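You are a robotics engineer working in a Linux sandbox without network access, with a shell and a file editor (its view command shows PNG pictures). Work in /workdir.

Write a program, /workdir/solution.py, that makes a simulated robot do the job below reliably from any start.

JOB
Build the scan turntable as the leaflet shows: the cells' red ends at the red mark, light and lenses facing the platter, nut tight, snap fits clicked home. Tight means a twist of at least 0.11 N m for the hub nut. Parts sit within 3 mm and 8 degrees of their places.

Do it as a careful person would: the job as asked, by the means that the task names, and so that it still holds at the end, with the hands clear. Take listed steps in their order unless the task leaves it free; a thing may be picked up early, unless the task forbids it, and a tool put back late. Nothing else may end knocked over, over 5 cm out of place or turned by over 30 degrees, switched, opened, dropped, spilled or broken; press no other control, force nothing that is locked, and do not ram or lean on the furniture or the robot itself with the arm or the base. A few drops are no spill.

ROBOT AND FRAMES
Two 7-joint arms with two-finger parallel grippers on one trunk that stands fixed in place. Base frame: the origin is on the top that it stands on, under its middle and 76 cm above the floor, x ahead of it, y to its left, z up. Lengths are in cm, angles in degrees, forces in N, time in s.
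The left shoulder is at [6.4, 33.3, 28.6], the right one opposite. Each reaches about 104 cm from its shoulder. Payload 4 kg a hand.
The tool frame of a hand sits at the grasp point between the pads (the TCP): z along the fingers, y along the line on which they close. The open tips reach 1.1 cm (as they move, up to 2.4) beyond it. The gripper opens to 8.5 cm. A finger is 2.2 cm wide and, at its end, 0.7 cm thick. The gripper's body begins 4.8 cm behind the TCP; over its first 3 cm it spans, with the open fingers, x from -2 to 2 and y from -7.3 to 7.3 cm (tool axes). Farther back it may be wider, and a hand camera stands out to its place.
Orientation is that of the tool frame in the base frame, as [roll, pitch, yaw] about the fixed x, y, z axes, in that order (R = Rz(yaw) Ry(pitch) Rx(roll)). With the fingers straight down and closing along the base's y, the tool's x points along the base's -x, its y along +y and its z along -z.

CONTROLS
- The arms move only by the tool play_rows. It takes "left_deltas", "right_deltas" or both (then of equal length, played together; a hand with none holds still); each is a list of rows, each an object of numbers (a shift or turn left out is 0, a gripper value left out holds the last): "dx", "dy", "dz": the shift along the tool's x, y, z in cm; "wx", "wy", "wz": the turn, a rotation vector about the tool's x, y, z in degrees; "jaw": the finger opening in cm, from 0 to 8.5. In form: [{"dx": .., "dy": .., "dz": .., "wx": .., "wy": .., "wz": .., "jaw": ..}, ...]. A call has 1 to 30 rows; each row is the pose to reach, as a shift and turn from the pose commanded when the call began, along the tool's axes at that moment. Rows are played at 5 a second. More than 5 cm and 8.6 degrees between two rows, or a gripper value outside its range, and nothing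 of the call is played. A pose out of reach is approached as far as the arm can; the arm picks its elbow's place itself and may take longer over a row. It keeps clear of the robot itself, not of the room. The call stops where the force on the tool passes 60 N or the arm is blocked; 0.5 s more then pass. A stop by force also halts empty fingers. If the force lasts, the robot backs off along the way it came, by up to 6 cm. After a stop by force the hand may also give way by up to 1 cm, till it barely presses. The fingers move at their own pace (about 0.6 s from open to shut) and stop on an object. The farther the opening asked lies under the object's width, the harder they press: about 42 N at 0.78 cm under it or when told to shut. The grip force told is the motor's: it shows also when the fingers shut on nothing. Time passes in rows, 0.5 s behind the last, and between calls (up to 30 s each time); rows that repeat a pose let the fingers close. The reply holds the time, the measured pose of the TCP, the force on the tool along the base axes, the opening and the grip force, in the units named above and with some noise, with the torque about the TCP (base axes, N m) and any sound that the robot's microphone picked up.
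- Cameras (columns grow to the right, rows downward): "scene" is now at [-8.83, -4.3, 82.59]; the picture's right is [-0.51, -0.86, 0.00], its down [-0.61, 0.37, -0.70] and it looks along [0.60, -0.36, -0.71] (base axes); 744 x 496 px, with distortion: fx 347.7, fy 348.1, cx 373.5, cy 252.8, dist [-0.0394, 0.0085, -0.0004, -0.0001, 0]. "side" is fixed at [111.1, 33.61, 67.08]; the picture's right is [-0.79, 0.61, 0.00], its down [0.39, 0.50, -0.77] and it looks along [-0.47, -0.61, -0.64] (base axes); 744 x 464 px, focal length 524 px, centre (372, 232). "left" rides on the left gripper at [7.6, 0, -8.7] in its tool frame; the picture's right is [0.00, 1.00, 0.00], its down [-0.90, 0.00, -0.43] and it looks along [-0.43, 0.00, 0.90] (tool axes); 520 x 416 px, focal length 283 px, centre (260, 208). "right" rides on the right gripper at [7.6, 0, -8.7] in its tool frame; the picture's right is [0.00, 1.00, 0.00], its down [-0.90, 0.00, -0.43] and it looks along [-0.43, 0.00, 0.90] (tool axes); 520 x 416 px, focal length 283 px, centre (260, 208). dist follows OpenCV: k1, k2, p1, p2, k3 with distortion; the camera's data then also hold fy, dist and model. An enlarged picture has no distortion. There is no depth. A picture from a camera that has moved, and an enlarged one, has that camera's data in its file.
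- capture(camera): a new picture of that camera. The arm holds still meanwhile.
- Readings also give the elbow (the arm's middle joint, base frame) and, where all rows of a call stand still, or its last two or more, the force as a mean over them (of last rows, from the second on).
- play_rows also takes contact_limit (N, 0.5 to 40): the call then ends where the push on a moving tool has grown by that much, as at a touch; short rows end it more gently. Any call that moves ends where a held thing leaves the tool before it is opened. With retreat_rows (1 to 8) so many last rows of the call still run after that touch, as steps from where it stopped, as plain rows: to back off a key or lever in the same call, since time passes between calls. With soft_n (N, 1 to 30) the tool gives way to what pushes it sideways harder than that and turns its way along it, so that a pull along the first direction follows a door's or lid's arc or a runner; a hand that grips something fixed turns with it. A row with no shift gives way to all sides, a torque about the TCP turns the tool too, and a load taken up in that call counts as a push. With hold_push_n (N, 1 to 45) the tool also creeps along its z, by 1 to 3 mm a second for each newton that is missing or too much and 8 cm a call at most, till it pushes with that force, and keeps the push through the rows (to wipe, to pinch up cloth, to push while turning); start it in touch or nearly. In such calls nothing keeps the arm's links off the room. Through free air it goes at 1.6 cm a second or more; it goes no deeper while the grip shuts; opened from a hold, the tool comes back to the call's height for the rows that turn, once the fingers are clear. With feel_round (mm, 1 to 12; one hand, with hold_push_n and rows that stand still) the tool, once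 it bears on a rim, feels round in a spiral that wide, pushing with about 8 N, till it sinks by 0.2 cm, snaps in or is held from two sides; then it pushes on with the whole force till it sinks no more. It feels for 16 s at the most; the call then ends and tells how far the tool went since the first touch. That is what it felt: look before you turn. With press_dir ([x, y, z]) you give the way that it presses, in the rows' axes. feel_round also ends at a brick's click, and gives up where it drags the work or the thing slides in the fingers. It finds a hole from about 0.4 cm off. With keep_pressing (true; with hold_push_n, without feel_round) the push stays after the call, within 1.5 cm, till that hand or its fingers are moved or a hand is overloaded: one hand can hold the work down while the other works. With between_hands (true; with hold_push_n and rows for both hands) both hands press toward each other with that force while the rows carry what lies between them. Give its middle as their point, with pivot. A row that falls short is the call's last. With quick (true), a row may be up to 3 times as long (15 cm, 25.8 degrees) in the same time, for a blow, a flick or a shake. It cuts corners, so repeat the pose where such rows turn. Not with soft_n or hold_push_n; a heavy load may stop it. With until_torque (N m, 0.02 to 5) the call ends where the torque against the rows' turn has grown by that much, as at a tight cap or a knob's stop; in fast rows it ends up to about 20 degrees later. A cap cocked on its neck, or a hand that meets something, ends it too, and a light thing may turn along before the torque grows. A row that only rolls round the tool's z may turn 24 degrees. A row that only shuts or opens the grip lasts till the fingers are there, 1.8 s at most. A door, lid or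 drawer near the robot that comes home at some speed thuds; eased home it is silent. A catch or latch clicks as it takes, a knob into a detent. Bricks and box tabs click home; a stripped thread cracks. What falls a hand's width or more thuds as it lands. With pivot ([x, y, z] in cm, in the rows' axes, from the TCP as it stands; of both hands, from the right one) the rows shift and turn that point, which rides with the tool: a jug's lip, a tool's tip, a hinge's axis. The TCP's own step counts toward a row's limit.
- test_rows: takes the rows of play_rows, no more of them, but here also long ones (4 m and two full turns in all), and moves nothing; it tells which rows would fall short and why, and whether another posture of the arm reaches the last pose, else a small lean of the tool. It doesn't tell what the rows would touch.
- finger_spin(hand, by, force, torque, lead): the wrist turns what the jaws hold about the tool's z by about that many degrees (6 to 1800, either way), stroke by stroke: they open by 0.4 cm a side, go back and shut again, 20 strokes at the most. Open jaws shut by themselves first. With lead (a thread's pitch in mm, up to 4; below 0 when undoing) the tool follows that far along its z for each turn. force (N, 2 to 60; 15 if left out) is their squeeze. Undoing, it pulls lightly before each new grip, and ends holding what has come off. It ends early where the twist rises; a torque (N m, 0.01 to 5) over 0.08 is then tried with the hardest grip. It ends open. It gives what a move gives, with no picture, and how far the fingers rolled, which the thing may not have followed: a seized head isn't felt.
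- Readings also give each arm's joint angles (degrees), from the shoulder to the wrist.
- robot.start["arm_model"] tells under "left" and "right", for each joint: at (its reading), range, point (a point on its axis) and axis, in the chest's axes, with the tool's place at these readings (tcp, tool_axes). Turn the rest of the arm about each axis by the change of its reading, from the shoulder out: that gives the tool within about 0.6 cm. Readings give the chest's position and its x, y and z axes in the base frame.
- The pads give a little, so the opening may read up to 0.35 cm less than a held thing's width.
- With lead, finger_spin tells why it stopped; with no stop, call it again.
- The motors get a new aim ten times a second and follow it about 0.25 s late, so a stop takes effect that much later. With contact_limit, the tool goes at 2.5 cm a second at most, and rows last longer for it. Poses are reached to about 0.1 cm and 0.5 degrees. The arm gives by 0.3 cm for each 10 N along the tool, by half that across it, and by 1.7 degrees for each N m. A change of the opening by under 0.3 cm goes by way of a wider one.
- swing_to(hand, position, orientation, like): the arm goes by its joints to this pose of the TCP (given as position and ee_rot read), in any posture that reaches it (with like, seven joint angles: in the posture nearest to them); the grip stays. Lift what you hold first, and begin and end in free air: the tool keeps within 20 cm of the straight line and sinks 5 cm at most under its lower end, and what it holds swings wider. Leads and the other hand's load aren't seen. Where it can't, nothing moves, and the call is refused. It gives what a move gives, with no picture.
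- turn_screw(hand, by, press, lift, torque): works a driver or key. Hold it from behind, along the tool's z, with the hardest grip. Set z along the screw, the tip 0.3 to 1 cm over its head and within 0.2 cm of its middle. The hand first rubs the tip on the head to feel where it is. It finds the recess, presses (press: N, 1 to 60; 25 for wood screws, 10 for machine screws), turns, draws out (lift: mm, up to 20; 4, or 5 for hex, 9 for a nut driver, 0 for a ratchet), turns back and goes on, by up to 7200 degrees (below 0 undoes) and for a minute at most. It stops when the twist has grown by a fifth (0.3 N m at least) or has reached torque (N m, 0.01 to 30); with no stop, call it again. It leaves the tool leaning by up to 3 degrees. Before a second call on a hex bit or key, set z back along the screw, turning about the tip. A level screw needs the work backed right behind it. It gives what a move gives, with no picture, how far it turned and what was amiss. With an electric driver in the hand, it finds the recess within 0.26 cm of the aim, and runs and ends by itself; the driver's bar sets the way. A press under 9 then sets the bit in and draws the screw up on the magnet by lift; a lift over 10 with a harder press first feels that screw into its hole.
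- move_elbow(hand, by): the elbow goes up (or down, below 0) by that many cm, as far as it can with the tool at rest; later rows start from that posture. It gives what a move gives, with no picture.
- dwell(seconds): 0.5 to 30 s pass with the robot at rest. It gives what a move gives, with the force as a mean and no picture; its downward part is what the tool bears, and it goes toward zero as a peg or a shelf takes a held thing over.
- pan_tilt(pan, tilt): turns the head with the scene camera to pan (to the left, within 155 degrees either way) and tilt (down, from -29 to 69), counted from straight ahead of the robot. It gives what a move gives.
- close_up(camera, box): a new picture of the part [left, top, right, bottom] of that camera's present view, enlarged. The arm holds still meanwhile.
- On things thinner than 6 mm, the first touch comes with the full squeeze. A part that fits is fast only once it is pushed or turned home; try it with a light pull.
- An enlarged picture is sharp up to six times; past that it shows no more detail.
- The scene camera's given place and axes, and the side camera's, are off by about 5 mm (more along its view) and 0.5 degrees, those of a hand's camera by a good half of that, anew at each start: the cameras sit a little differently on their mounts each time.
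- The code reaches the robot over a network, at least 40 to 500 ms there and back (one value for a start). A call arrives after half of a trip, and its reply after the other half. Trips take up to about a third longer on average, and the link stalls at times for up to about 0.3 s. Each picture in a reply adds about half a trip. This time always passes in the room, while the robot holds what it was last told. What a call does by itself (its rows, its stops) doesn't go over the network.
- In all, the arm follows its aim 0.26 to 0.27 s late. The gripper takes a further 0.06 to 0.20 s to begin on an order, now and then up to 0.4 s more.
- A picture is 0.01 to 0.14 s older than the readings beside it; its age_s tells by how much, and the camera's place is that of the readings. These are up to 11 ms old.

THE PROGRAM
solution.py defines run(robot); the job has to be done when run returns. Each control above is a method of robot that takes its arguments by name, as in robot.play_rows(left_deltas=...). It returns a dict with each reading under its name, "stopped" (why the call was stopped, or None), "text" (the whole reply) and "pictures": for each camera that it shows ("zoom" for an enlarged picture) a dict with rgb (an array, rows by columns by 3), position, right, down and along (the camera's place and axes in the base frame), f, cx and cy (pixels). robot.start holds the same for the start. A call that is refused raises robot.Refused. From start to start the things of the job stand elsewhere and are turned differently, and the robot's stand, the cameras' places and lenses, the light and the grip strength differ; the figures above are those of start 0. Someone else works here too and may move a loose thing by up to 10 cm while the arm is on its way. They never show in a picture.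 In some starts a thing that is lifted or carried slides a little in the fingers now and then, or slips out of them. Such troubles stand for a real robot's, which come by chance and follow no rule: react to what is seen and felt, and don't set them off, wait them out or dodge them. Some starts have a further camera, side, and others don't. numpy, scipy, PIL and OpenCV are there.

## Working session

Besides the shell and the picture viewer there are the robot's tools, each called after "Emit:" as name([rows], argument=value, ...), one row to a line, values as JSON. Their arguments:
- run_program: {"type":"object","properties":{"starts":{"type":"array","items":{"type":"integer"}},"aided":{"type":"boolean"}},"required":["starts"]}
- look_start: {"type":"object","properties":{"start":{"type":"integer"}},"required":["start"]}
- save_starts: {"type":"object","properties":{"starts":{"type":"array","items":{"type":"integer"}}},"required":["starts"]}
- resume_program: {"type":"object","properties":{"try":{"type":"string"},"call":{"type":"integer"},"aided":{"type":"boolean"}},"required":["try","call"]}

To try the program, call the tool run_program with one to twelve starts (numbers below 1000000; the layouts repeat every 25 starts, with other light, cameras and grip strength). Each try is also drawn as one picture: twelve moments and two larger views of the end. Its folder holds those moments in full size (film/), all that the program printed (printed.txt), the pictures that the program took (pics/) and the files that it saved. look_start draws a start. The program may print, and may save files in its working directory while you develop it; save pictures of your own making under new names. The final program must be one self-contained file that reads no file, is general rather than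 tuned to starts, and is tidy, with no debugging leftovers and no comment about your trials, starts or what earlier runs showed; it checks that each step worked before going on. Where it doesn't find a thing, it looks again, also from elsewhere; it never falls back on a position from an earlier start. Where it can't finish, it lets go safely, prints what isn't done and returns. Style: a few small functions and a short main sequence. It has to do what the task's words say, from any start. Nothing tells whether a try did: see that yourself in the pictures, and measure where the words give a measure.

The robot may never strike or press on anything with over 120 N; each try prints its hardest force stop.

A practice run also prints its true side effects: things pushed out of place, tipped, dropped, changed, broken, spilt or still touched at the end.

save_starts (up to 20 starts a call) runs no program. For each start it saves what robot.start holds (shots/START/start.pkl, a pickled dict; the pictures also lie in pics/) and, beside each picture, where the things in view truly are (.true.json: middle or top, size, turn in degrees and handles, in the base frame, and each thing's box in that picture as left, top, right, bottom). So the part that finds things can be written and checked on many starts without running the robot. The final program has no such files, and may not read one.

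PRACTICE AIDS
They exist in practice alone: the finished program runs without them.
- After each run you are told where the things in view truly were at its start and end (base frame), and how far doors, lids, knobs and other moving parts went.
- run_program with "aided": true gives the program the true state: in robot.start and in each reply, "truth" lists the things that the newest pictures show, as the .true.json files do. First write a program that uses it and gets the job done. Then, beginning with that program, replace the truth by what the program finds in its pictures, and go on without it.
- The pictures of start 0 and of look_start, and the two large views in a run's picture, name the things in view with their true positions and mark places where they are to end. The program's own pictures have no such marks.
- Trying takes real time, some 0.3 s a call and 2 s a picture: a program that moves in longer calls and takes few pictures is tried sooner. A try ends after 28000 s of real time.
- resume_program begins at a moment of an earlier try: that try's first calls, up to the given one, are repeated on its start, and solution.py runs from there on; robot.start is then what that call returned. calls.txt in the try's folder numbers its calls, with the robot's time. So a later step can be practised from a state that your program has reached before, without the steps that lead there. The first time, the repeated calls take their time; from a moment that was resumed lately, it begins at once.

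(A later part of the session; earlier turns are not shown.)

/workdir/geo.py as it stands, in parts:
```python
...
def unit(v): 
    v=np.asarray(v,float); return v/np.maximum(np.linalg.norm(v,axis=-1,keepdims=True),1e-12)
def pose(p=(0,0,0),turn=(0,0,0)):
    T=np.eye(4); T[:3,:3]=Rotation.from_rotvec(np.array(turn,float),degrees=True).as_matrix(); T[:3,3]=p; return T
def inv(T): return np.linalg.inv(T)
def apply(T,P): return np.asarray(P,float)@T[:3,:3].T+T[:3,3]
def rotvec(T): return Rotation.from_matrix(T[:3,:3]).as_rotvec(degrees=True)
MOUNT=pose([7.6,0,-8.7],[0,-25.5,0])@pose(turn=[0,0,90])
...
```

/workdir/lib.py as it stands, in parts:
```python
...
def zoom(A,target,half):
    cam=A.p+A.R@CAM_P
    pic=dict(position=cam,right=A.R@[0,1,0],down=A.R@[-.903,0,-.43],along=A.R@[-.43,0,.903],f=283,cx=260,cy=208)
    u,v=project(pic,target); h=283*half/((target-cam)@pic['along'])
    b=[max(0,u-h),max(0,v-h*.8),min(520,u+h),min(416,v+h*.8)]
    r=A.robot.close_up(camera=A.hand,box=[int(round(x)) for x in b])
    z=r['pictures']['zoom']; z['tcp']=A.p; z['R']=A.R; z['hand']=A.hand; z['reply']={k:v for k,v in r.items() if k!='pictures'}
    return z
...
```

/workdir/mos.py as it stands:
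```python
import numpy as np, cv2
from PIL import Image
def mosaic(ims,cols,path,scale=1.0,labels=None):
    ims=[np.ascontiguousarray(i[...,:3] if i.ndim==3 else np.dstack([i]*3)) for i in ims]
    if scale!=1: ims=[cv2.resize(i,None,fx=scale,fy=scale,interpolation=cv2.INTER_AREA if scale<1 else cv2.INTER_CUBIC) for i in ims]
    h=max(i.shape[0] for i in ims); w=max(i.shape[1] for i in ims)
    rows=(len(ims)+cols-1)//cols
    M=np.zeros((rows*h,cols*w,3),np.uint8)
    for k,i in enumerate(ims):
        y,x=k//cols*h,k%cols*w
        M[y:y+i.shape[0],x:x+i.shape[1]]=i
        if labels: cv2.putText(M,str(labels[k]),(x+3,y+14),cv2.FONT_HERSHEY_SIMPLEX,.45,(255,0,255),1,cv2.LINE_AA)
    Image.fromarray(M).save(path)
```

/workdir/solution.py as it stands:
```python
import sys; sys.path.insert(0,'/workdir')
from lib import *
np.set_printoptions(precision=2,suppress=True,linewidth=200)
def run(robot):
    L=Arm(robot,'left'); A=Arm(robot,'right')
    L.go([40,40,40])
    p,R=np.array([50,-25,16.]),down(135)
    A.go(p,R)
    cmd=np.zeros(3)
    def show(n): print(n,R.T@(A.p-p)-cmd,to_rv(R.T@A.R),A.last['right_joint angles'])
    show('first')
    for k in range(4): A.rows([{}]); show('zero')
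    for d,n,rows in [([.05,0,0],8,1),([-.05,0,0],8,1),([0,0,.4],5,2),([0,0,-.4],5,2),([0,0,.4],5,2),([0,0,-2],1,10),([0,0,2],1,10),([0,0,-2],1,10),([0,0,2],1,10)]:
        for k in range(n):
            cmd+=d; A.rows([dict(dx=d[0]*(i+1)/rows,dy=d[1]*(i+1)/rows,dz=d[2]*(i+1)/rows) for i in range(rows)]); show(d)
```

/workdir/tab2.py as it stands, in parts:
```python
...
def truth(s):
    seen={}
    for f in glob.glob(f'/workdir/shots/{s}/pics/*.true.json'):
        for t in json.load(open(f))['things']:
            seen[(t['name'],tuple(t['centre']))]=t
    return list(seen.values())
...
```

View /workdir/shots/18/pics/000_side.png

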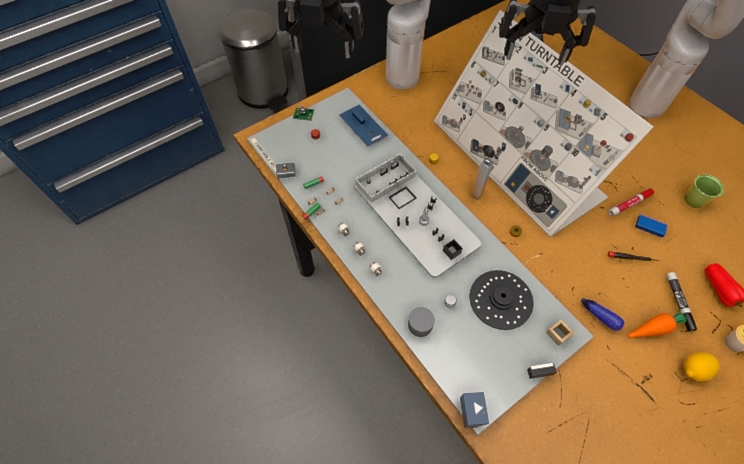

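```bash
mkdir -p /workdir/src && cd /workdir && cat > arm0.py <<'E'
import numpy as np
from scipy.spatial.transform import Rotation
from geo import *
UPPER_ARM, FOREARM, HAND = 42.1, 31.4, 31.0
REACH = 72.0
DOWN = np.diag([-1.0, 1.0, -1.0, 1.0])
def spin(a): return pose(turn=[0,0,a])
def shift(x=0,y=0,z=0): return pose([x,y,z])
def between(A,B,t):
    E=inv(A)@B; return A@pose(E[:3,3]*t,rotvec(E)*t)
def tip(opening): return float(np.interp(opening,[0,1.5,2.5,4,6,8.5],[2.39,2.43,2.40,2.23,1.88,1.08]))
class Arm:
    def __init__(s,robot,side):
        s.robot,s.side=robot,side
        P=robot.start['arm_model'][side]['point']
        s.shoulder=np.add(robot.start['chest position'],[P[0][0],P[0][1],P[1][2]])
        s.read(robot.start); s.aim=s.pose
    def read(s,r):
        s.reply=r; s.pose=pose(r[s.side+'_position']); s.pose[:3,:3]=Rotation.from_euler('xyz',r[s.side+'_ee_rot'],degrees=True).as_matrix()
        s.width=r[s.side+'_gripper_width']; s.force=np.array(r.get(s.side+'_mean force',r[s.side+'_force']))
    def play(s,poses,jaw=None,**k):
        rows=[]
        for T in poses:
            E=inv(s.aim)@T; row=dict(zip(('dx','dy','dz','wx','wy','wz'),map(float,np.r_[E[:3,3],rotvec(E)])))
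            if jaw is not None: row['jaw']=float(jaw)
            rows.append(row)
        far=np.linalg.norm((inv(s.aim)@poses[-1])[:3,3])>8
        s.read(s.robot.play_rows(**{s.side+'_deltas':rows},**k))
        off=np.linalg.norm(s.pose[:3,3]-poses[-1][:3,3])
        s.aim=s.pose if s.reply['stopped'] or 'hold_push_n' in k or off>.6 else between(poses[-1],s.pose,.7 if far else .3)
        return s.reply['stopped']
    def line(s,T,step=2.,**k):
        E=inv(s.aim)@T; n=int(np.ceil(max(np.linalg.norm(E[:3,3])/step,np.linalg.norm(rotvec(E))/7,1)))
        return s.play([between(s.aim,T,(i+1)/n) for i in range(n)],**k)
    def posture(s,T):
        x,y,h=T[:3,3]-HAND*T[:3,2]-s.shoulder; az=np.degrees(np.arctan2(y,x)); L=spin(-az)@T
        lean=unit(np.cross([0,0,-1],L[:3,2]))*np.degrees(np.arccos(np.clip(-L[2,2],-1,1)))
        U=pose(turn=-lean)@L
        return np.array([np.hypot(x,y),az,h,lean[0],lean[1],np.degrees(np.arctan2(-U[0,1],U[1,1]))%360])
    def pose_of(s,q):
        r=min(q[0],np.sqrt(max((REACH+.5)**2-q[2]**2,1)))
        return pose(s.shoulder)@spin(q[1])@pose([r,0,q[2]],[q[3],q[4],0])@spin(q[5])@DOWN@shift(z=HAND)
    def travel(s,T,height=22,jaw=None):
        a,b=s.posture(s.aim),s.posture(T)
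        q7=s.reply[s.side+'_joint angles'][6]*(1 if s.side=='right' else -1)
        a[5]+=360*np.round((180+q7-a[5])/360)
        up=lambda q,T:q+np.array([0,0,max(0,height-T[2,3]),0,0,0])
        W=[a,up(a,s.aim),up(b,T),b]; poses=[]
        for u,v in zip(W,W[1:]):
            d=v-u; n=int(np.ceil(max((np.linalg.norm([d[0],d[2]])+abs(np.radians(d[1]))*(max(u[0],v[0])+20)+np.radians(np.linalg.norm(d[3:5]))*HAND)/4,(abs(d[1]+d[5])+np.linalg.norm(d[3:5]))/8)))
            poses+=[s.pose_of(u+d*(i+1)/n) for i in range(n)]
        for i in range(0,len(poses),30):
            if s.play(poses[i:i+30],jaw=jaw): print('travel stopped',s.reply['stopped']); return False
        return True
    def ok(s,T):
        q=s.posture(T); return np.hypot(q[0],q[2])<REACH and 15<q[5]<345
E
cat > phys1.py <<'E'
import sys; sys.path.insert(0,'/workdir')
from arm0 import *
from tab2 import truth
np.set_printoptions(precision=2,suppress=True,linewidth=200)
B=pose([53.39,-22.25,2.1],[0,0,45])
def notes(r): return ' | '.join(l for l in r['text'].split('\n') if not l.startswith(('left_','right_','chest','head','t:')))
def lean(T,a): return T@pose(turn=[0,a,0])
def place(A,name,P,width,opening,tipz,yaw,goal,goals=(0,180),y=0,push=20,tilt=0,release=None):
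    opts=[]
    for f in (0,180):
        G=shift(0,y,tipz)@spin(yaw+f)@DOWN@pose(turn=[0,tilt,0])@shift(z=-tip(width))
        for g in goals:
            a,b=P@G,B@goal@spin(g)@G
            if A.ok(a) and A.ok(b): opts.append((abs(A.posture(a)[5]-180)+abs(A.posture(b)[5]-180),G,B@goal@spin(g)))
    _,G,Q=min(opts,key=lambda o:o[0])
    print('=====',name)
    A.travel(shift(z=4)@P@G,jaw=opening)
    A.line(P@G,step=.5,contact_limit=6); print('down',(inv(P@G)@A.pose)[:3,3],notes(A.reply))
    A.play([A.aim]*2,jaw=max(0,width-1)); print('grip',A.width,A.force,A.reply['right_finger_force'],notes(A.reply))
    A.line(shift(z=4)@A.aim); print('lift',A.width,notes(A.reply))
    A.travel(shift(z=6)@Q@G,height=26 if 'mast' in name else 20)
    A.line(shift(z=4.5)@Q@G)
    def show(n): print(n,(inv(Q)@A.pose@inv(G))[:3,3],'w',A.width,'F',A.force,notes(A.reply))
    show('hover')
    A.line(shift(z=-.3)@Q@G,step=.25,contact_limit=4); show('touch')
    if 'nut' in name:
        for k in range(3):
            A.read(A.robot.finger_spin(hand=A.side,by=1080,force=20,torque=.2,lead=1.0)); A.aim=A.pose; show('spin'); print(A.reply['right_joint angles'])
            if 'twist' in notes(A.reply): break
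    else:
        for f in (5,10,push):
            A.play([A.aim]*5,hold_push_n=f,press_dir=list(A.pose[:3,:3].T@[0,0,-1])); show('push %d'%f)
    A.play([A.aim]*2,jaw=release or opening); show('open')
    A.line(shift(z=4)@A.aim); 
    T=A.pose@MOUNT; u=apply(inv(T),Q[:3,3]); u=u[:2]/u[2]*283+[260,208]
    A.robot.close_up(camera=A.side,box=[int(u[0]-90),int(max(0,u[1]-72)),int(u[0]+90),int(u[1]+72)])
def run(robot):
    L=Arm(robot,'left'); A=Arm(robot,'right')
    L.travel(pose([30,50,42],[0,0,180])@DOWN,height=42)
    T={}
    for t in truth(18): T.setdefault(t['name'],[]).append(t)
    def P(n,k=0,z=None):
        t=T[n][k]; return pose([*t['centre'][:2],t['foot_top_z'][0] if z is None else z],[0,0,t['yaw']])
    place(A,'card',P('control card'),1.52,2.6,.45,0,pose([-14.26,-3.61,.38]))
    for k,y in enumerate((.8,4.01)): place(A,'cell',P('battery cell',k,1.59),1.38,2.1,-.45,0,pose([-14.26,y,.8]),goals=(0,))
    place(A,'cover',P('battery cover'),1.05,2.5,1.05,90,pose([-14.26,0,1.6]),goals=(0,),y=1.6)
    place(A,'knob',P('speed knob'),2.16,3.4,.35,0,pose([-14.26,-3.61,2.6]),goals=(0,90,180,270))
    place(A,'motor',P('gear motor'),4.3,5.5,.75,0,pose([-7.74,0,0]))
    place(A,'wheel',P('drive wheel'),2.37,3.6,.25,0,pose([-7.74,0,2.]),goals=(0,90,180,270))
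    place(A,'bush',P('thrust bush'),2.6,3.8,.2,0,pose([0,0,1.33]),goals=(0,90,180,270))
    for k in range(3): place(A,'roller',P('support roller',k,2.03),2.17,3.2,-.5,0,spin(120*k)@pose([4.81,0,1.23]))
    place(A,'platter',P('dotted platter'),5,6.2,.75,0,pose([0,0,2.33]),goals=(0,90,180,270))
    place(A,'nut',P('hub nut'),2.3,3.5,.45,0,pose([0,0,4.55]),goals=(0,90,180,270))
    place(A,'stage',P('prop stage'),5,6.2,1.3,0,pose([0,0,3.76]),goals=(0,90,180,270))
    place(A,'mast',P('camera mast')@shift(1.3),1.98,3.4,10,0,pose([9.56,0,0]),goals=(0,))
    place(A,'light',P('fill light'),4.8,6,.8,0,pose([9.56-2.4,0,8.23]),goals=(0,),tilt=-30)
E
cp phys1.py solution.py
```

```text
(no output)
```

Emit:
run_program(starts=[18], aided=true)

```text
start 18: the program crashed; ended at 210 s after 96 calls; force stops 0; side effects: none; picture: runs/013_start18/film.png
truly, at the start (base frame, cm): control card middle [24.7, -56.6, 2.6], turned 91.0 degrees; support roller middle [58.0, -39.6, 2.1], turned 45.0 degrees; support roller middle [62.2, -35.4, 2.1], turned 45.0 degrees; support roller middle [66.5, -31.1, 2.1], turned 45.0 degrees; thrust bush middle [51.6, -1.6, 0.5], turned 148.0 degrees; dotted platter middle [68.9, -4.6, 2.0], turned 45.0 degrees; gear motor middle [44.0, -56.4, 2.4], turned -164.0 degrees; drive wheel middle [31.5, -51.9, 1.8], turned 101.0 degrees; battery cell middle [54.4, -47.8, 1.6], turned -33.0 degrees; battery cell middle [46.3, -49.0, 1.6], turned 128.0 degrees; battery cover middle [26.5, -40.5, 2.2], turned 134.0 degrees; speed knob middle [34.1, -21.7, 0.9], turned -157.0 degrees; hub nut middle [71.4, -15.0, 1.9], turned 51.0 degrees; prop stage middle [77.0, -20.5, 2.6], turned -130.0 degrees; camera mast middle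 [41.8, -10.1, 6.7], turned -29.0 degrees; fill light middle [82.7, 3.1, 1.9], turned 18.0 degrees
truly, at the end (base frame, cm): control card middle [45.9, -34.8, 4.2], turned -135.0 degrees; support roller middle [58.0, -39.6, 2.1], turned 45.0 degrees; support roller middle [62.2, -35.4, 2.1], turned 45.0 degrees; support roller middle [66.5, -31.1, 2.1], turned 45.0 degrees; thrust bush middle [51.6, -1.6, 0.5], turned 148.0 degrees; dotted platter middle [68.9, -4.6, 2.0], turned 45.0 degrees; gear motor middle [48.3, -43.0, 3.2], turned -173.0 degrees; drive wheel middle [48.0, -27.7, 3.0], turned -135.0 degrees; battery cell middle [54.4, -47.8, 1.6], turned -33.0 degrees; battery cell middle [40.5, -29.5, 3.1], turned 45.0 degrees; battery cover middle [26.5, -40.5, 2.2], turned 134.0 degrees; speed knob middle [47.6, -35.6, 4.6], turned 3.0 degrees; hub nut middle [71.4, -15.0, 1.9], turned 51.0 degrees; prop stage middle [77.0, -20.5, 2.6], turned -130.0 degrees; camera mast middle [41.8, -10.1, 6.7], turned -29.0 degrees; fill light middle [82.7, 3.1, 1.9], turned 18.0 degrees
 tool's z of: [200.0, -200.0]
push 20 [-0.03  0.19 -0.54] w 3.43 F [-4.41 -0.44 19.07] right joints allow a turn about the tool's z of: [200.0, -200.0]
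open [-0.01  0.24 -0.43] w 5.56 F [ 0.47 -0.02  0.32] right joints allow a turn about the tool's z of: [200.0, -200.0]
===== wheel
down [-0.03  0.05 -0.07] right joints allow a turn about the tool's z of: [130.0, -300.0]
grip 2.4 [-0.03  0.02 -0.27] 20.1 right joints allow a turn about the tool's z of: [130.0, -300.0]
lift 2.4 right joints allow a turn about the tool's z of: [130.0, -300.0]
hover [ 0.15 -0.04  4.41] w 2.4 F [-0.1  0.3  0.5] right joints allow a turn about the tool's z of: [210.0, -200.0]
touch [-0.06 -0.04 -0.31] w 2.4 F [-0.4  0.2  0.3] right joints allow a turn about the tool's z of: [200.0, -200.0]
push 5 [-0.01 -0.02 -1.31] w 2.4 F [-0.02 -0.05 -0.1 ] right joints allow a turn about the tool's z of: [200.0, -200.0]
push 10 [-0.04  0.03 -1.99] w 2.4 F [-1.72 -0.87  6.97] right joints allow a turn about the tool's z of: [200.0, -200.0]
push 20 [-0.12  0.01 -2.26] w 2.4 F [-4.37 -1.02 16.71] right joints allow a turn about the tool's z of: [200.0, -200.0]
open [-0.13  0.04 -2.24] w 3.64 F [ 0.02 -0.23  0.68] right joints allow a turn about the tool's z of: [200.0, -200.0]
===== bush
Traceback (most recent call last):
  File "solution.py", line 50, in run
    place(A,'bush',P('thrust bush'),2.6,3.8,.2,0,pose([0,0,1.33]),goals=(0,90,180,270))
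    ~~~~~^^^^^^^^^^^^^^^^^^^^^^^^^^^^^^^^^^^^^^^^^^^^^^^^^^^^^^^^^^^^^^^^^^^^^^^^^^^^^^
  File "solution.py", line 18, in place
    A.line(P@G,step=.5,contact_limit=6); print('down',(inv(P@G)@A.pose)[:3,3],notes(A.reply))
    ~~~~~~^^^^^^^^^^^^^^^^^^^^^^^^^^^^^
  File "/workdir/arm0.py", line 34, in line
    return s.play([between(s.aim,T,(i+1)/n) for i in range(n)],**k)
           ~~~~~~^^^^^^^^^^^^^^^^^^^^^^^^^^^^^^^^^^^^^^^^^^^^^^^^^^
  File "/workdir/arm0.py", line 28, in play
    s.read(s.robot.play_rows(**{s.side+'_deltas':rows},**k))
           ~~~~~~~~~~~~~~~~~^^^^^^^^^^^^^^^^^^^^^^^^^^^^^^^
Refused: the rows must be a list of 1 to 30 entries
```

```bash
cd /workdir && sed -e 's/right joints allow a turn about the tool.s z of: \[[-0-9., ]*\]//' runs/013_start18/printed.txt | head -90; ls runs/013_start18/pics
```

```text
===== card
down [ 0.17  0.15 -0.01] 
grip 1.62 [-0.03  0.09  0.37] 21.7 
lift 1.62 
hover [0.13 0.19 4.56] w 1.62 F [-0.3 -0.6  0.5] 
touch [0.06 0.04 0.77] w 1.62 F [-0.8 -1.   0. ]  | stopped in row 18 (right hand): the force on the tool changed by as much as was asked; the commanded pose now lies on the row's line, as far along as the tool got
push 5 [0.03 0.08 0.76] w 1.62 F [-1.05 -0.06  4.25] 
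push 10 [-0.    0.06  0.76] w 1.62 F [-2.75 -0.25  9.4 ] 
push 20 [-0.03  0.09  0.75] w 1.62 F [-4.81  0.07 19.08] 
open [-0.02  0.09  0.75] w 2.59 F [0.09 0.04 0.47] 
===== cell
down [ 0.09 -0.02 -0.88]  | stopped in row 9 (right hand): the force on the tool changed by as much as was asked; the commanded pose now lies on the row's line, as far along as the tool got
grip 0.01 [-0.08 -0.16  2.82] 12.0 
lift 0.4  | stopped in row 2 (right hand): the held thing left the tool; the commanded pose is now the measured one
hover [-0.14  0.12  4.49] w 0.4 F [0.  0.1 0. ] 
touch [ 0.02 -0.09 -0.27] w 0.4 F [ 0.2 -0.1  0.3] 
push 5 [ 0.06 -0.1  -0.39] w 0.01 F [-0.68 -0.12  4.78] 
push 10 [ 0.06 -0.1  -0.4 ] w 0.01 F [-1.85 -0.21  9.52] 
push 20 [ 0.06 -0.1  -0.4 ] w 0.01 F [-3.89 -0.41 18.85] 
open [ 0.05 -0.1  -0.37] w 2.08 F [-0.08  0.17  0.35] 
===== cell
down [-0.14 -0.08  0.02] 
grip 1.34 [ 0.18 -0.05  0.34] 19.9 
lift 1.34 
hover [-0.01  0.04  4.52] w 1.34 F [ 0.2  0.1 -0.1] 
touch [-0.02  0.13  1.39] w 1.34 F [ 0.8  0.6 -0.3]  | stopped in row 15 (right hand): the force on the tool changed by as much as was asked; the commanded pose now lies on the row's line, as far along as the tool got
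push 5 [0.13 0.11 1.17] w 1.34 F [1.58 1.65 2.64] 
push 10 [ 0.21 -0.03  0.71] w 1.34 F [2.78 2.68 4.42] 
push 20 [ 0.2  -0.02  0.09] w 1.34 F [ 0.61  1.54 13.  ]  | heard: snap
open [ 0.17 -0.19  0.09] w 1.99 F [ 1.63 -1.33  0.17] 
===== cover
down [ 0.14  0.17 -4.76] right hand out of reach, approached as far as the arm can: row 4 (row 4: joint 3, 4 at its end (1 is at the shoulder); short by 0.5 cm and 0.0 degrees) | 
grip 0.0 [0.08 0.06 0.05] 17.7 
lift 0.0 
hover [-0.03  0.01  4.51] w 0.0 F [-0.2  0.  -0.7] 
touch [ 0.07  0.06 -0.38] w 0.0 F [ 0.4 -0.1  0.8] 
push 5 [ 0.12  0.02 -1.27] w 0.0 F [ 0.23 -0.07 -0.28] 
push 10 [ 0.1  -0.02 -2.69] w 0.0 F [-0.37 -0.3   3.46] 
push 20 [ 0.1  -0.02 -2.69] w 0.0 F [-4.23 -0.39 19.37] 
open [ 0.08 -0.03 -2.66] w 2.68 F [0.03 0.08 1.25] 
===== knob
down [-0.07 -0.05  0.01] 
grip 2.23 [-0.2   0.1  -0.16] 21.4 
lift 2.23 
hover [0.15 0.07 4.54] w 2.11 F [ 0.2 -0.1  0. ] 
touch [-0.35 -0.09  1.  ] w 2.11 F [-0.8 -0.7 -0.2]  | stopped in row 16 (right hand): the force on the tool changed by as much as was asked; the commanded pose now lies on the row's line, as far along as the tool got
push 5 [-0.4  -0.14  0.97] w 2.11 F [-0.94  0.12  4.6 ] 
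push 10 [-0.42 -0.19  0.96] w 2.11 F [-1.4  -0.33  8.86] 
push 20 [-0.61 -0.27  0.55] w 2.11 F [-0.6  -1.29 14.99] 
open [-0.65 -0.3   0.51] w 3.36 F [-0.2  -0.22  0.57] 
===== motor
down [ 0.02 -0.1  -0.  ] 
grip 4.41 [ 0.16 -0.16  0.17] 21.9 
lift 4.41 
travel stopped stopped in row 16 (right hand): the held thing left the tool; the commanded pose is now the measured one
hover [ 0.07 -0.14  4.45] w 3.28 F [-0.2 -1.2  0.2] 
touch [-0.04  0.11 -0.07] w 3.24 F [-0.6  1.1  0.6]  | stopped in row 20 (right hand): the force on the tool changed by as much as was asked; the commanded pose now lies on the row's line, as far along as the tool got
push 5 [-0.09  0.16 -0.28] w 3.27 F [-1.28  0.93  2.87] 
push 10 [-0.02  0.16 -0.52] w 3.31 F [-1.99  0.81  8.39] 
push 20 [-0.03  0.19 -0.54] w 3.43 F [-4.41 -0.44 19.07] 
open [-0.01  0.24 -0.43] w 5.56 F [ 0.47 -0.02  0.32] 
===== wheel
down [-0.03  0.05 -0.07] 
grip 2.4 [-0.03  0.02 -0.27] 20.1 
lift 2.4 
hover [ 0.15 -0.04  4.41] w 2.4 F [-0.1  0.3  0.5] 
touch [-0.06 -0.04 -0.31] w 2.4 F [-0.4  0.2  0.3] 
push 5 [-0.01 -0.02 -1.31] w 2.4 F [-0.02 -0.05 -0.1 ] 
push 10 [-0.04  0.03 -1.99] w 2.4 F [-1.72 -0.87  6.97] 
push 20 [-0.12  0.01 -2.26] w 2.4 F [-4.37 -1.02 16.71] 
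open [-0.13  0.04 -2.24] w 3.64 F [ 0.02 -0.23  0.68] 
===== bush
Traceback (most recent call last):
  File "solution.py", line 50, in run
    place(A,'bush',P('thrust bush'),2.6,3.8,.2,0,pose([0,0,1.33]),goals=(0,90,180,270))
    ~~~~~^^^^^^^^^^^^^^^^^^^^^^^^^^^^^^^^^^^^^^^^^^^^^^^^^^^^^^^^^^^^^^^^^^^^^^^^^^^^^^
  File "solution.py", line 18, in place
    A.line(P@G,step=.5,contact_limit=6); print('down',(inv(P@G)@A.pose)[:3,3],notes(A.reply))
    ~~~~~~^^^^^^^^^^^^^^^^^^^^^^^^^^^^^
  File "/workdir/arm0.py", line 34, in line
    return s.play([between(s.aim,T,(i+1)/n) for i in range(n)],**k)
           ~~~~~~^^^^^^^^^^^^^^^^^^^^^^^^^^^^^^^^^^^^^^^^^^^^^^^^^^
  File "/workdir/arm0.py", line 28, in play
    s.read(s.robot.play_rows(**{s.side+'_deltas':rows},**k))
           ~~~~~~~~~~~~~~~~~^^^^^^^^^^^^^^^^^^^^^^^^^^^^^^^
000_left.json
000_left.png
000_right.json
000_right.png
000_scene.json
000_scene.png
000_side.json
000_side.png
020_zoom.json
020_zoom.png
037_zoom.json
037_zoom.png
054_zoom.json
054_zoom.png
072_zoom.json
072_zoom.png
088_zoom.json
088_zoom.png
103_zoom.json
103_zoom.png
119_zoom.json
119_zoom.png
```

View /workdir/runs/013_start18/film.png

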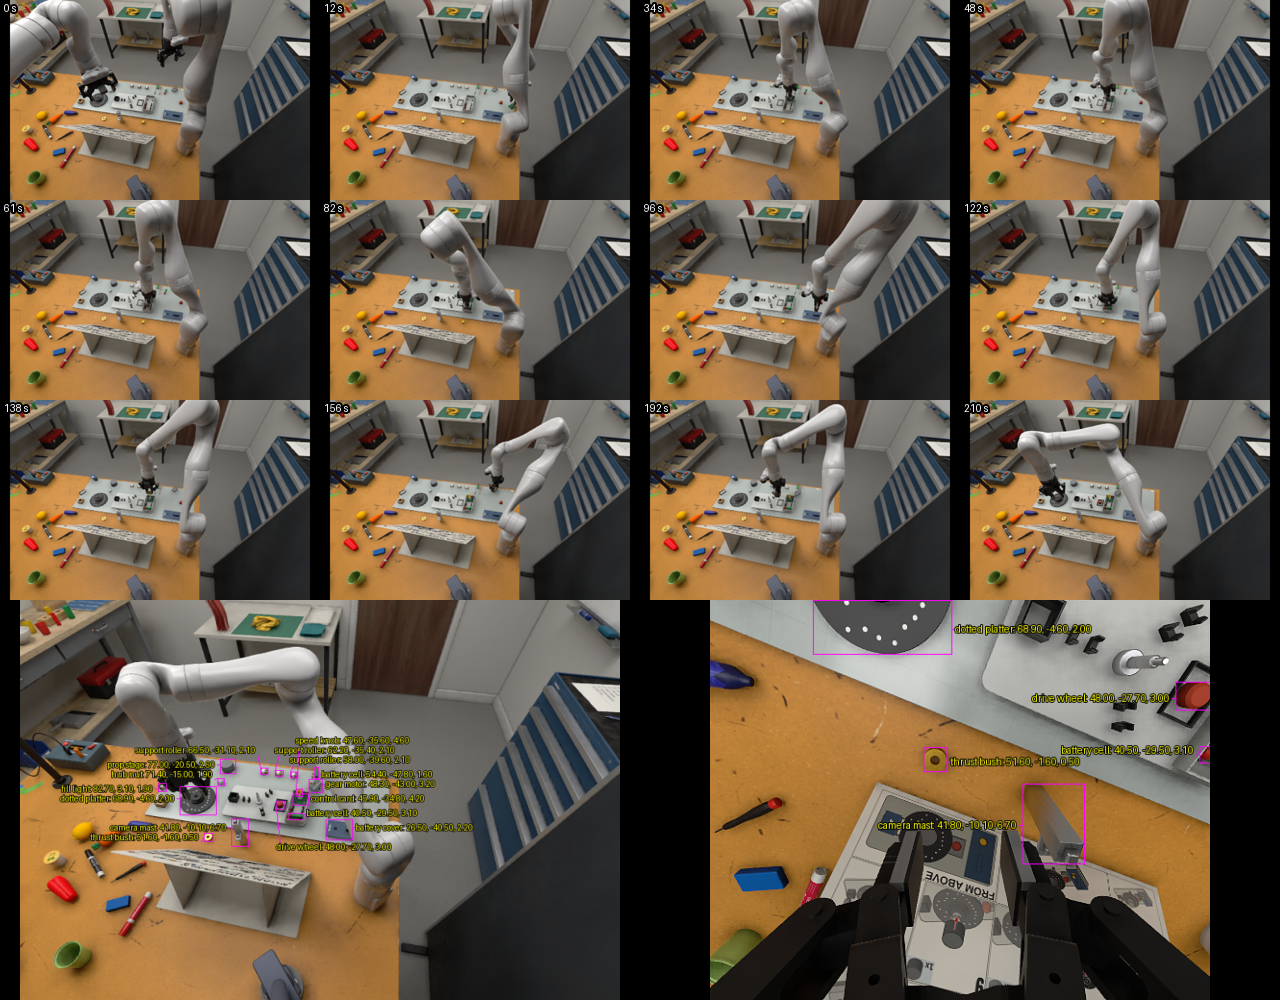

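```bash
cd /workdir && python3 - <<'E'
from mos import *; import glob
f=sorted(glob.glob('runs/013_start18/pics/*zoom.png'))
mosaic([np.array(Image.open(x)) for x in f],4,'pics/m.png',.7,labels=[x[-12:-9] for x in f])
E
cat runs/013_start18/calls.txt | sed -n 1,100p | tr '\n' ';'
```

```text
1 6.6 s play_rows;2 8.2 s play_rows;3 12.2 s play_rows;4 14.5 s play_rows;5 15.7 s play_rows;6 16.7 s play_rows;7 22.2 s play_rows;8 23.0 s play_rows;9 27.2 s play_rows;10 28.9 s play_rows;11 30.5 s play_rows;12 32.1 s play_rows;13 34.2 s play_rows;14 35.2 s play_rows;15 35.3 s close_up;16 39.6 s play_rows;17 42.1 s play_rows;18 43.3 s play_rows;19 44.3 s play_rows;20 48.3 s play_rows;21 49.1 s play_rows;22 53.8 s play_rows;23 55.4 s play_rows;24 57.0 s play_rows;25 58.7 s play_rows;26 60.8 s play_rows;27 62.0 s play_rows;28 62.1 s close_up;29 67.0 s play_rows;30 69.2 s play_rows;31 70.7 s play_rows;32 71.7 s play_rows;33 75.9 s play_rows;34 76.8 s play_rows;35 80.4 s play_rows;36 82.0 s play_rows;37 83.7 s play_rows;38 85.3 s play_rows;39 87.0 s play_rows;40 88.2 s play_rows;41 88.3 s close_up;42 95.7 s play_rows;43 97.1 s play_rows;44 98.6 s play_rows;45 100.2 s play_rows;46 101.2 s play_rows;47 105.4 s play_rows;48 106.2 s play_rows;49 110.8 s play_rows;50 112.5 s play_rows;51 114.1 s play_rows;52 115.8 s play_rows;53 122.1 s play_rows;54 123.8 s play_rows;55 123.9 s close_up;56 128.2 s play_rows;57 130.4 s play_rows;58 131.8 s play_rows;59 132.9 s play_rows;60 136.6 s play_rows;61 137.5 s play_rows;62 141.3 s play_rows;63 142.9 s play_rows;64 144.5 s play_rows;65 146.2 s play_rows;66 147.9 s play_rows;67 149.1 s play_rows;68 149.2 s close_up;69 153.3 s play_rows;70 155.7 s play_rows;71 157.2 s play_rows;72 158.2 s play_rows;73 162.0 s play_rows;74 164.0 s play_rows;75 168.8 s play_rows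;76 170.4 s play_rows;77 172.1 s play_rows;78 173.7 s play_rows;79 176.0 s play_rows;80 177.0 s play_rows;81 177.1 s close_up;82 182.6 s play_rows;83 185.0 s play_rows;84 186.2 s play_rows;85 187.2 s play_rows;86 192.3 s play_rows;87 193.1 s play_rows;88 197.8 s play_rows;89 199.4 s play_rows;90 201.0 s play_rows;91 202.7 s play_rows;92 204.4 s play_rows;93 205.4 s play_rows;94 205.5 s close_up;95 209.8 s play_rows;
```

View /workdir/pics/m.png

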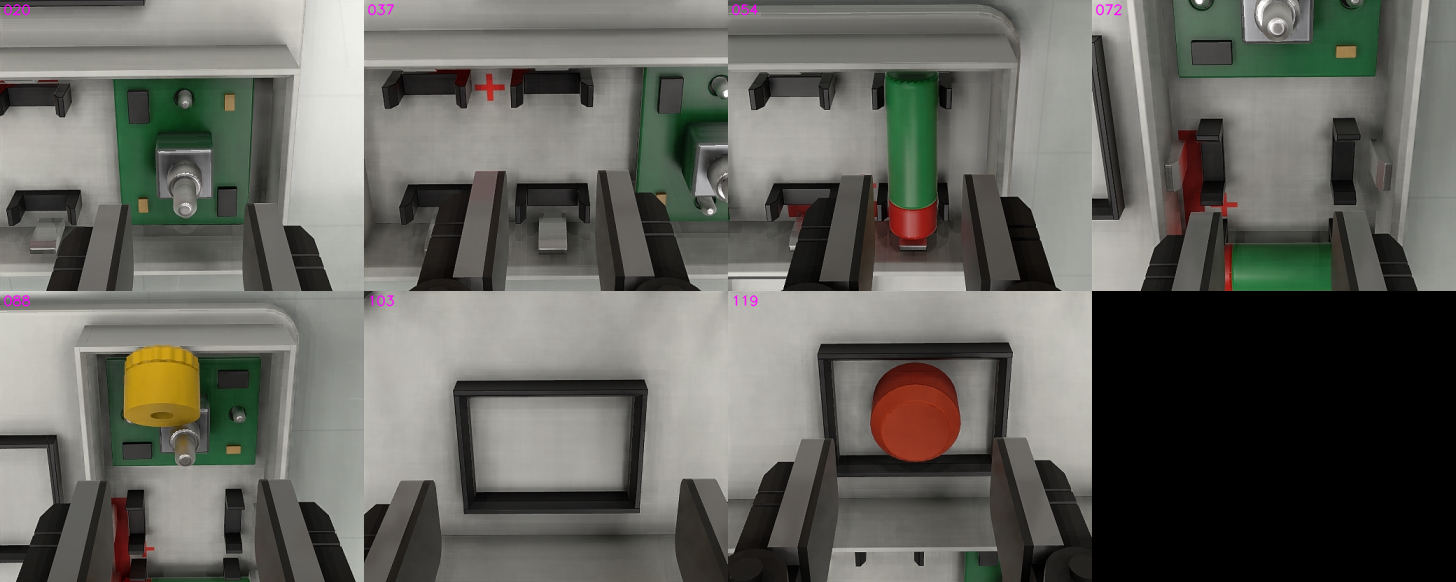

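```bash
cd /workdir && cat >> arm0.py <<'E'
    def joints(s,T):
        r,az,h,lx,ly,roll=s.posture(T); d=np.hypot(r,h); k=1 if s.side=='right' else -1
        bend=np.degrees(np.arccos(np.clip((d*d-UPPER_ARM**2-FOREARM**2)/(2*UPPER_ARM*FOREARM),-1,1)))
        q2=90-np.degrees(np.arctan2(h,r)+np.arccos(np.clip((d*d+UPPER_ARM**2-FOREARM**2)/(2*UPPER_ARM*d),-1,1)))
        return [k*az,q2,0,bend,0,180-q2-bend,k*(roll-180)]
    def swing(s,T):
        s.read(s.robot.swing_to(hand=s.side,position=list(map(float,T[:3,3])),orientation=list(map(float,Rotation.from_matrix(T[:3,:3]).as_euler('xyz',degrees=True))),like=list(map(float,s.joints(T))))); s.aim=s.pose
E
cat > phys2.py <<'E'
import sys; sys.path.insert(0,'/workdir')
from arm0 import *
np.set_printoptions(precision=2,suppress=True,linewidth=200)
def notes(r): return ' | '.join(l for l in r['text'].split('\n') if not l.startswith(('left_','right_','chest','head','t:','right joints')))
def run(robot):
    L=Arm(robot,'left'); A=Arm(robot,'right')
    L.travel(pose([30,50,42],[0,0,180])@DOWN,height=42)
    A.swing(pose([45,-45,25],[0,0,160])@DOWN); print(A.reply['right_joint angles'],A.joints(A.pose))
    def see(name):
        r=robot.close_up(camera='right',box=[100,20,420,300]); l=[t for t in r['truth'] if t['name']==name]
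        return l[0] if l else None
    name='gear motor'; t=dict(centre=[44.0,-56.4,2.4],yaw=-164,tilt=0)
    for k in range(9):
        P=pose([*t['centre'][:2],.9],[0,0,t['yaw']])
        G=min([shift(z=.6)@spin(f)@DOWN@shift(z=-tip(4.4)) for f in (0,180)],key=lambda G:abs(A.posture(P@G)[5]-180))
        A.travel(shift(z=4)@P@G,jaw=5.6,height=9)
        A.line(P@G,step=.5,contact_limit=6)
        A.play([A.aim]*2,jaw=0); f=A.reply['right_finger_force']; out=[]
        home=pose([44.0,-56.4,.9],[0,0,-164])@G
        for T in [shift(z=2)@A.aim]+[shift(-7,-2,2)@home,shift(z=2)@home]*(1+k%3):
            st=A.line(T,step=2); t=see(name)
            out.append(f"{apply(inv(A.pose),t['centre']).round(1)} t{t['tilt']} w{A.width} {notes(A.reply)[:70]}" if t else 'none')
            if st: break
        print(k,f,' ; '.join(out))
        A.line(home,step=.5,contact_limit=4) if not st else None
        A.play([A.aim]*2,jaw=6); A.line(shift(z=5)@A.aim); t=see(name)
        if not t or t['tilt']>5: print('lost',t); break
    print(A.reply['right_joint angles'])
E
cp phys2.py solution.py
```

```text
(no output)
```

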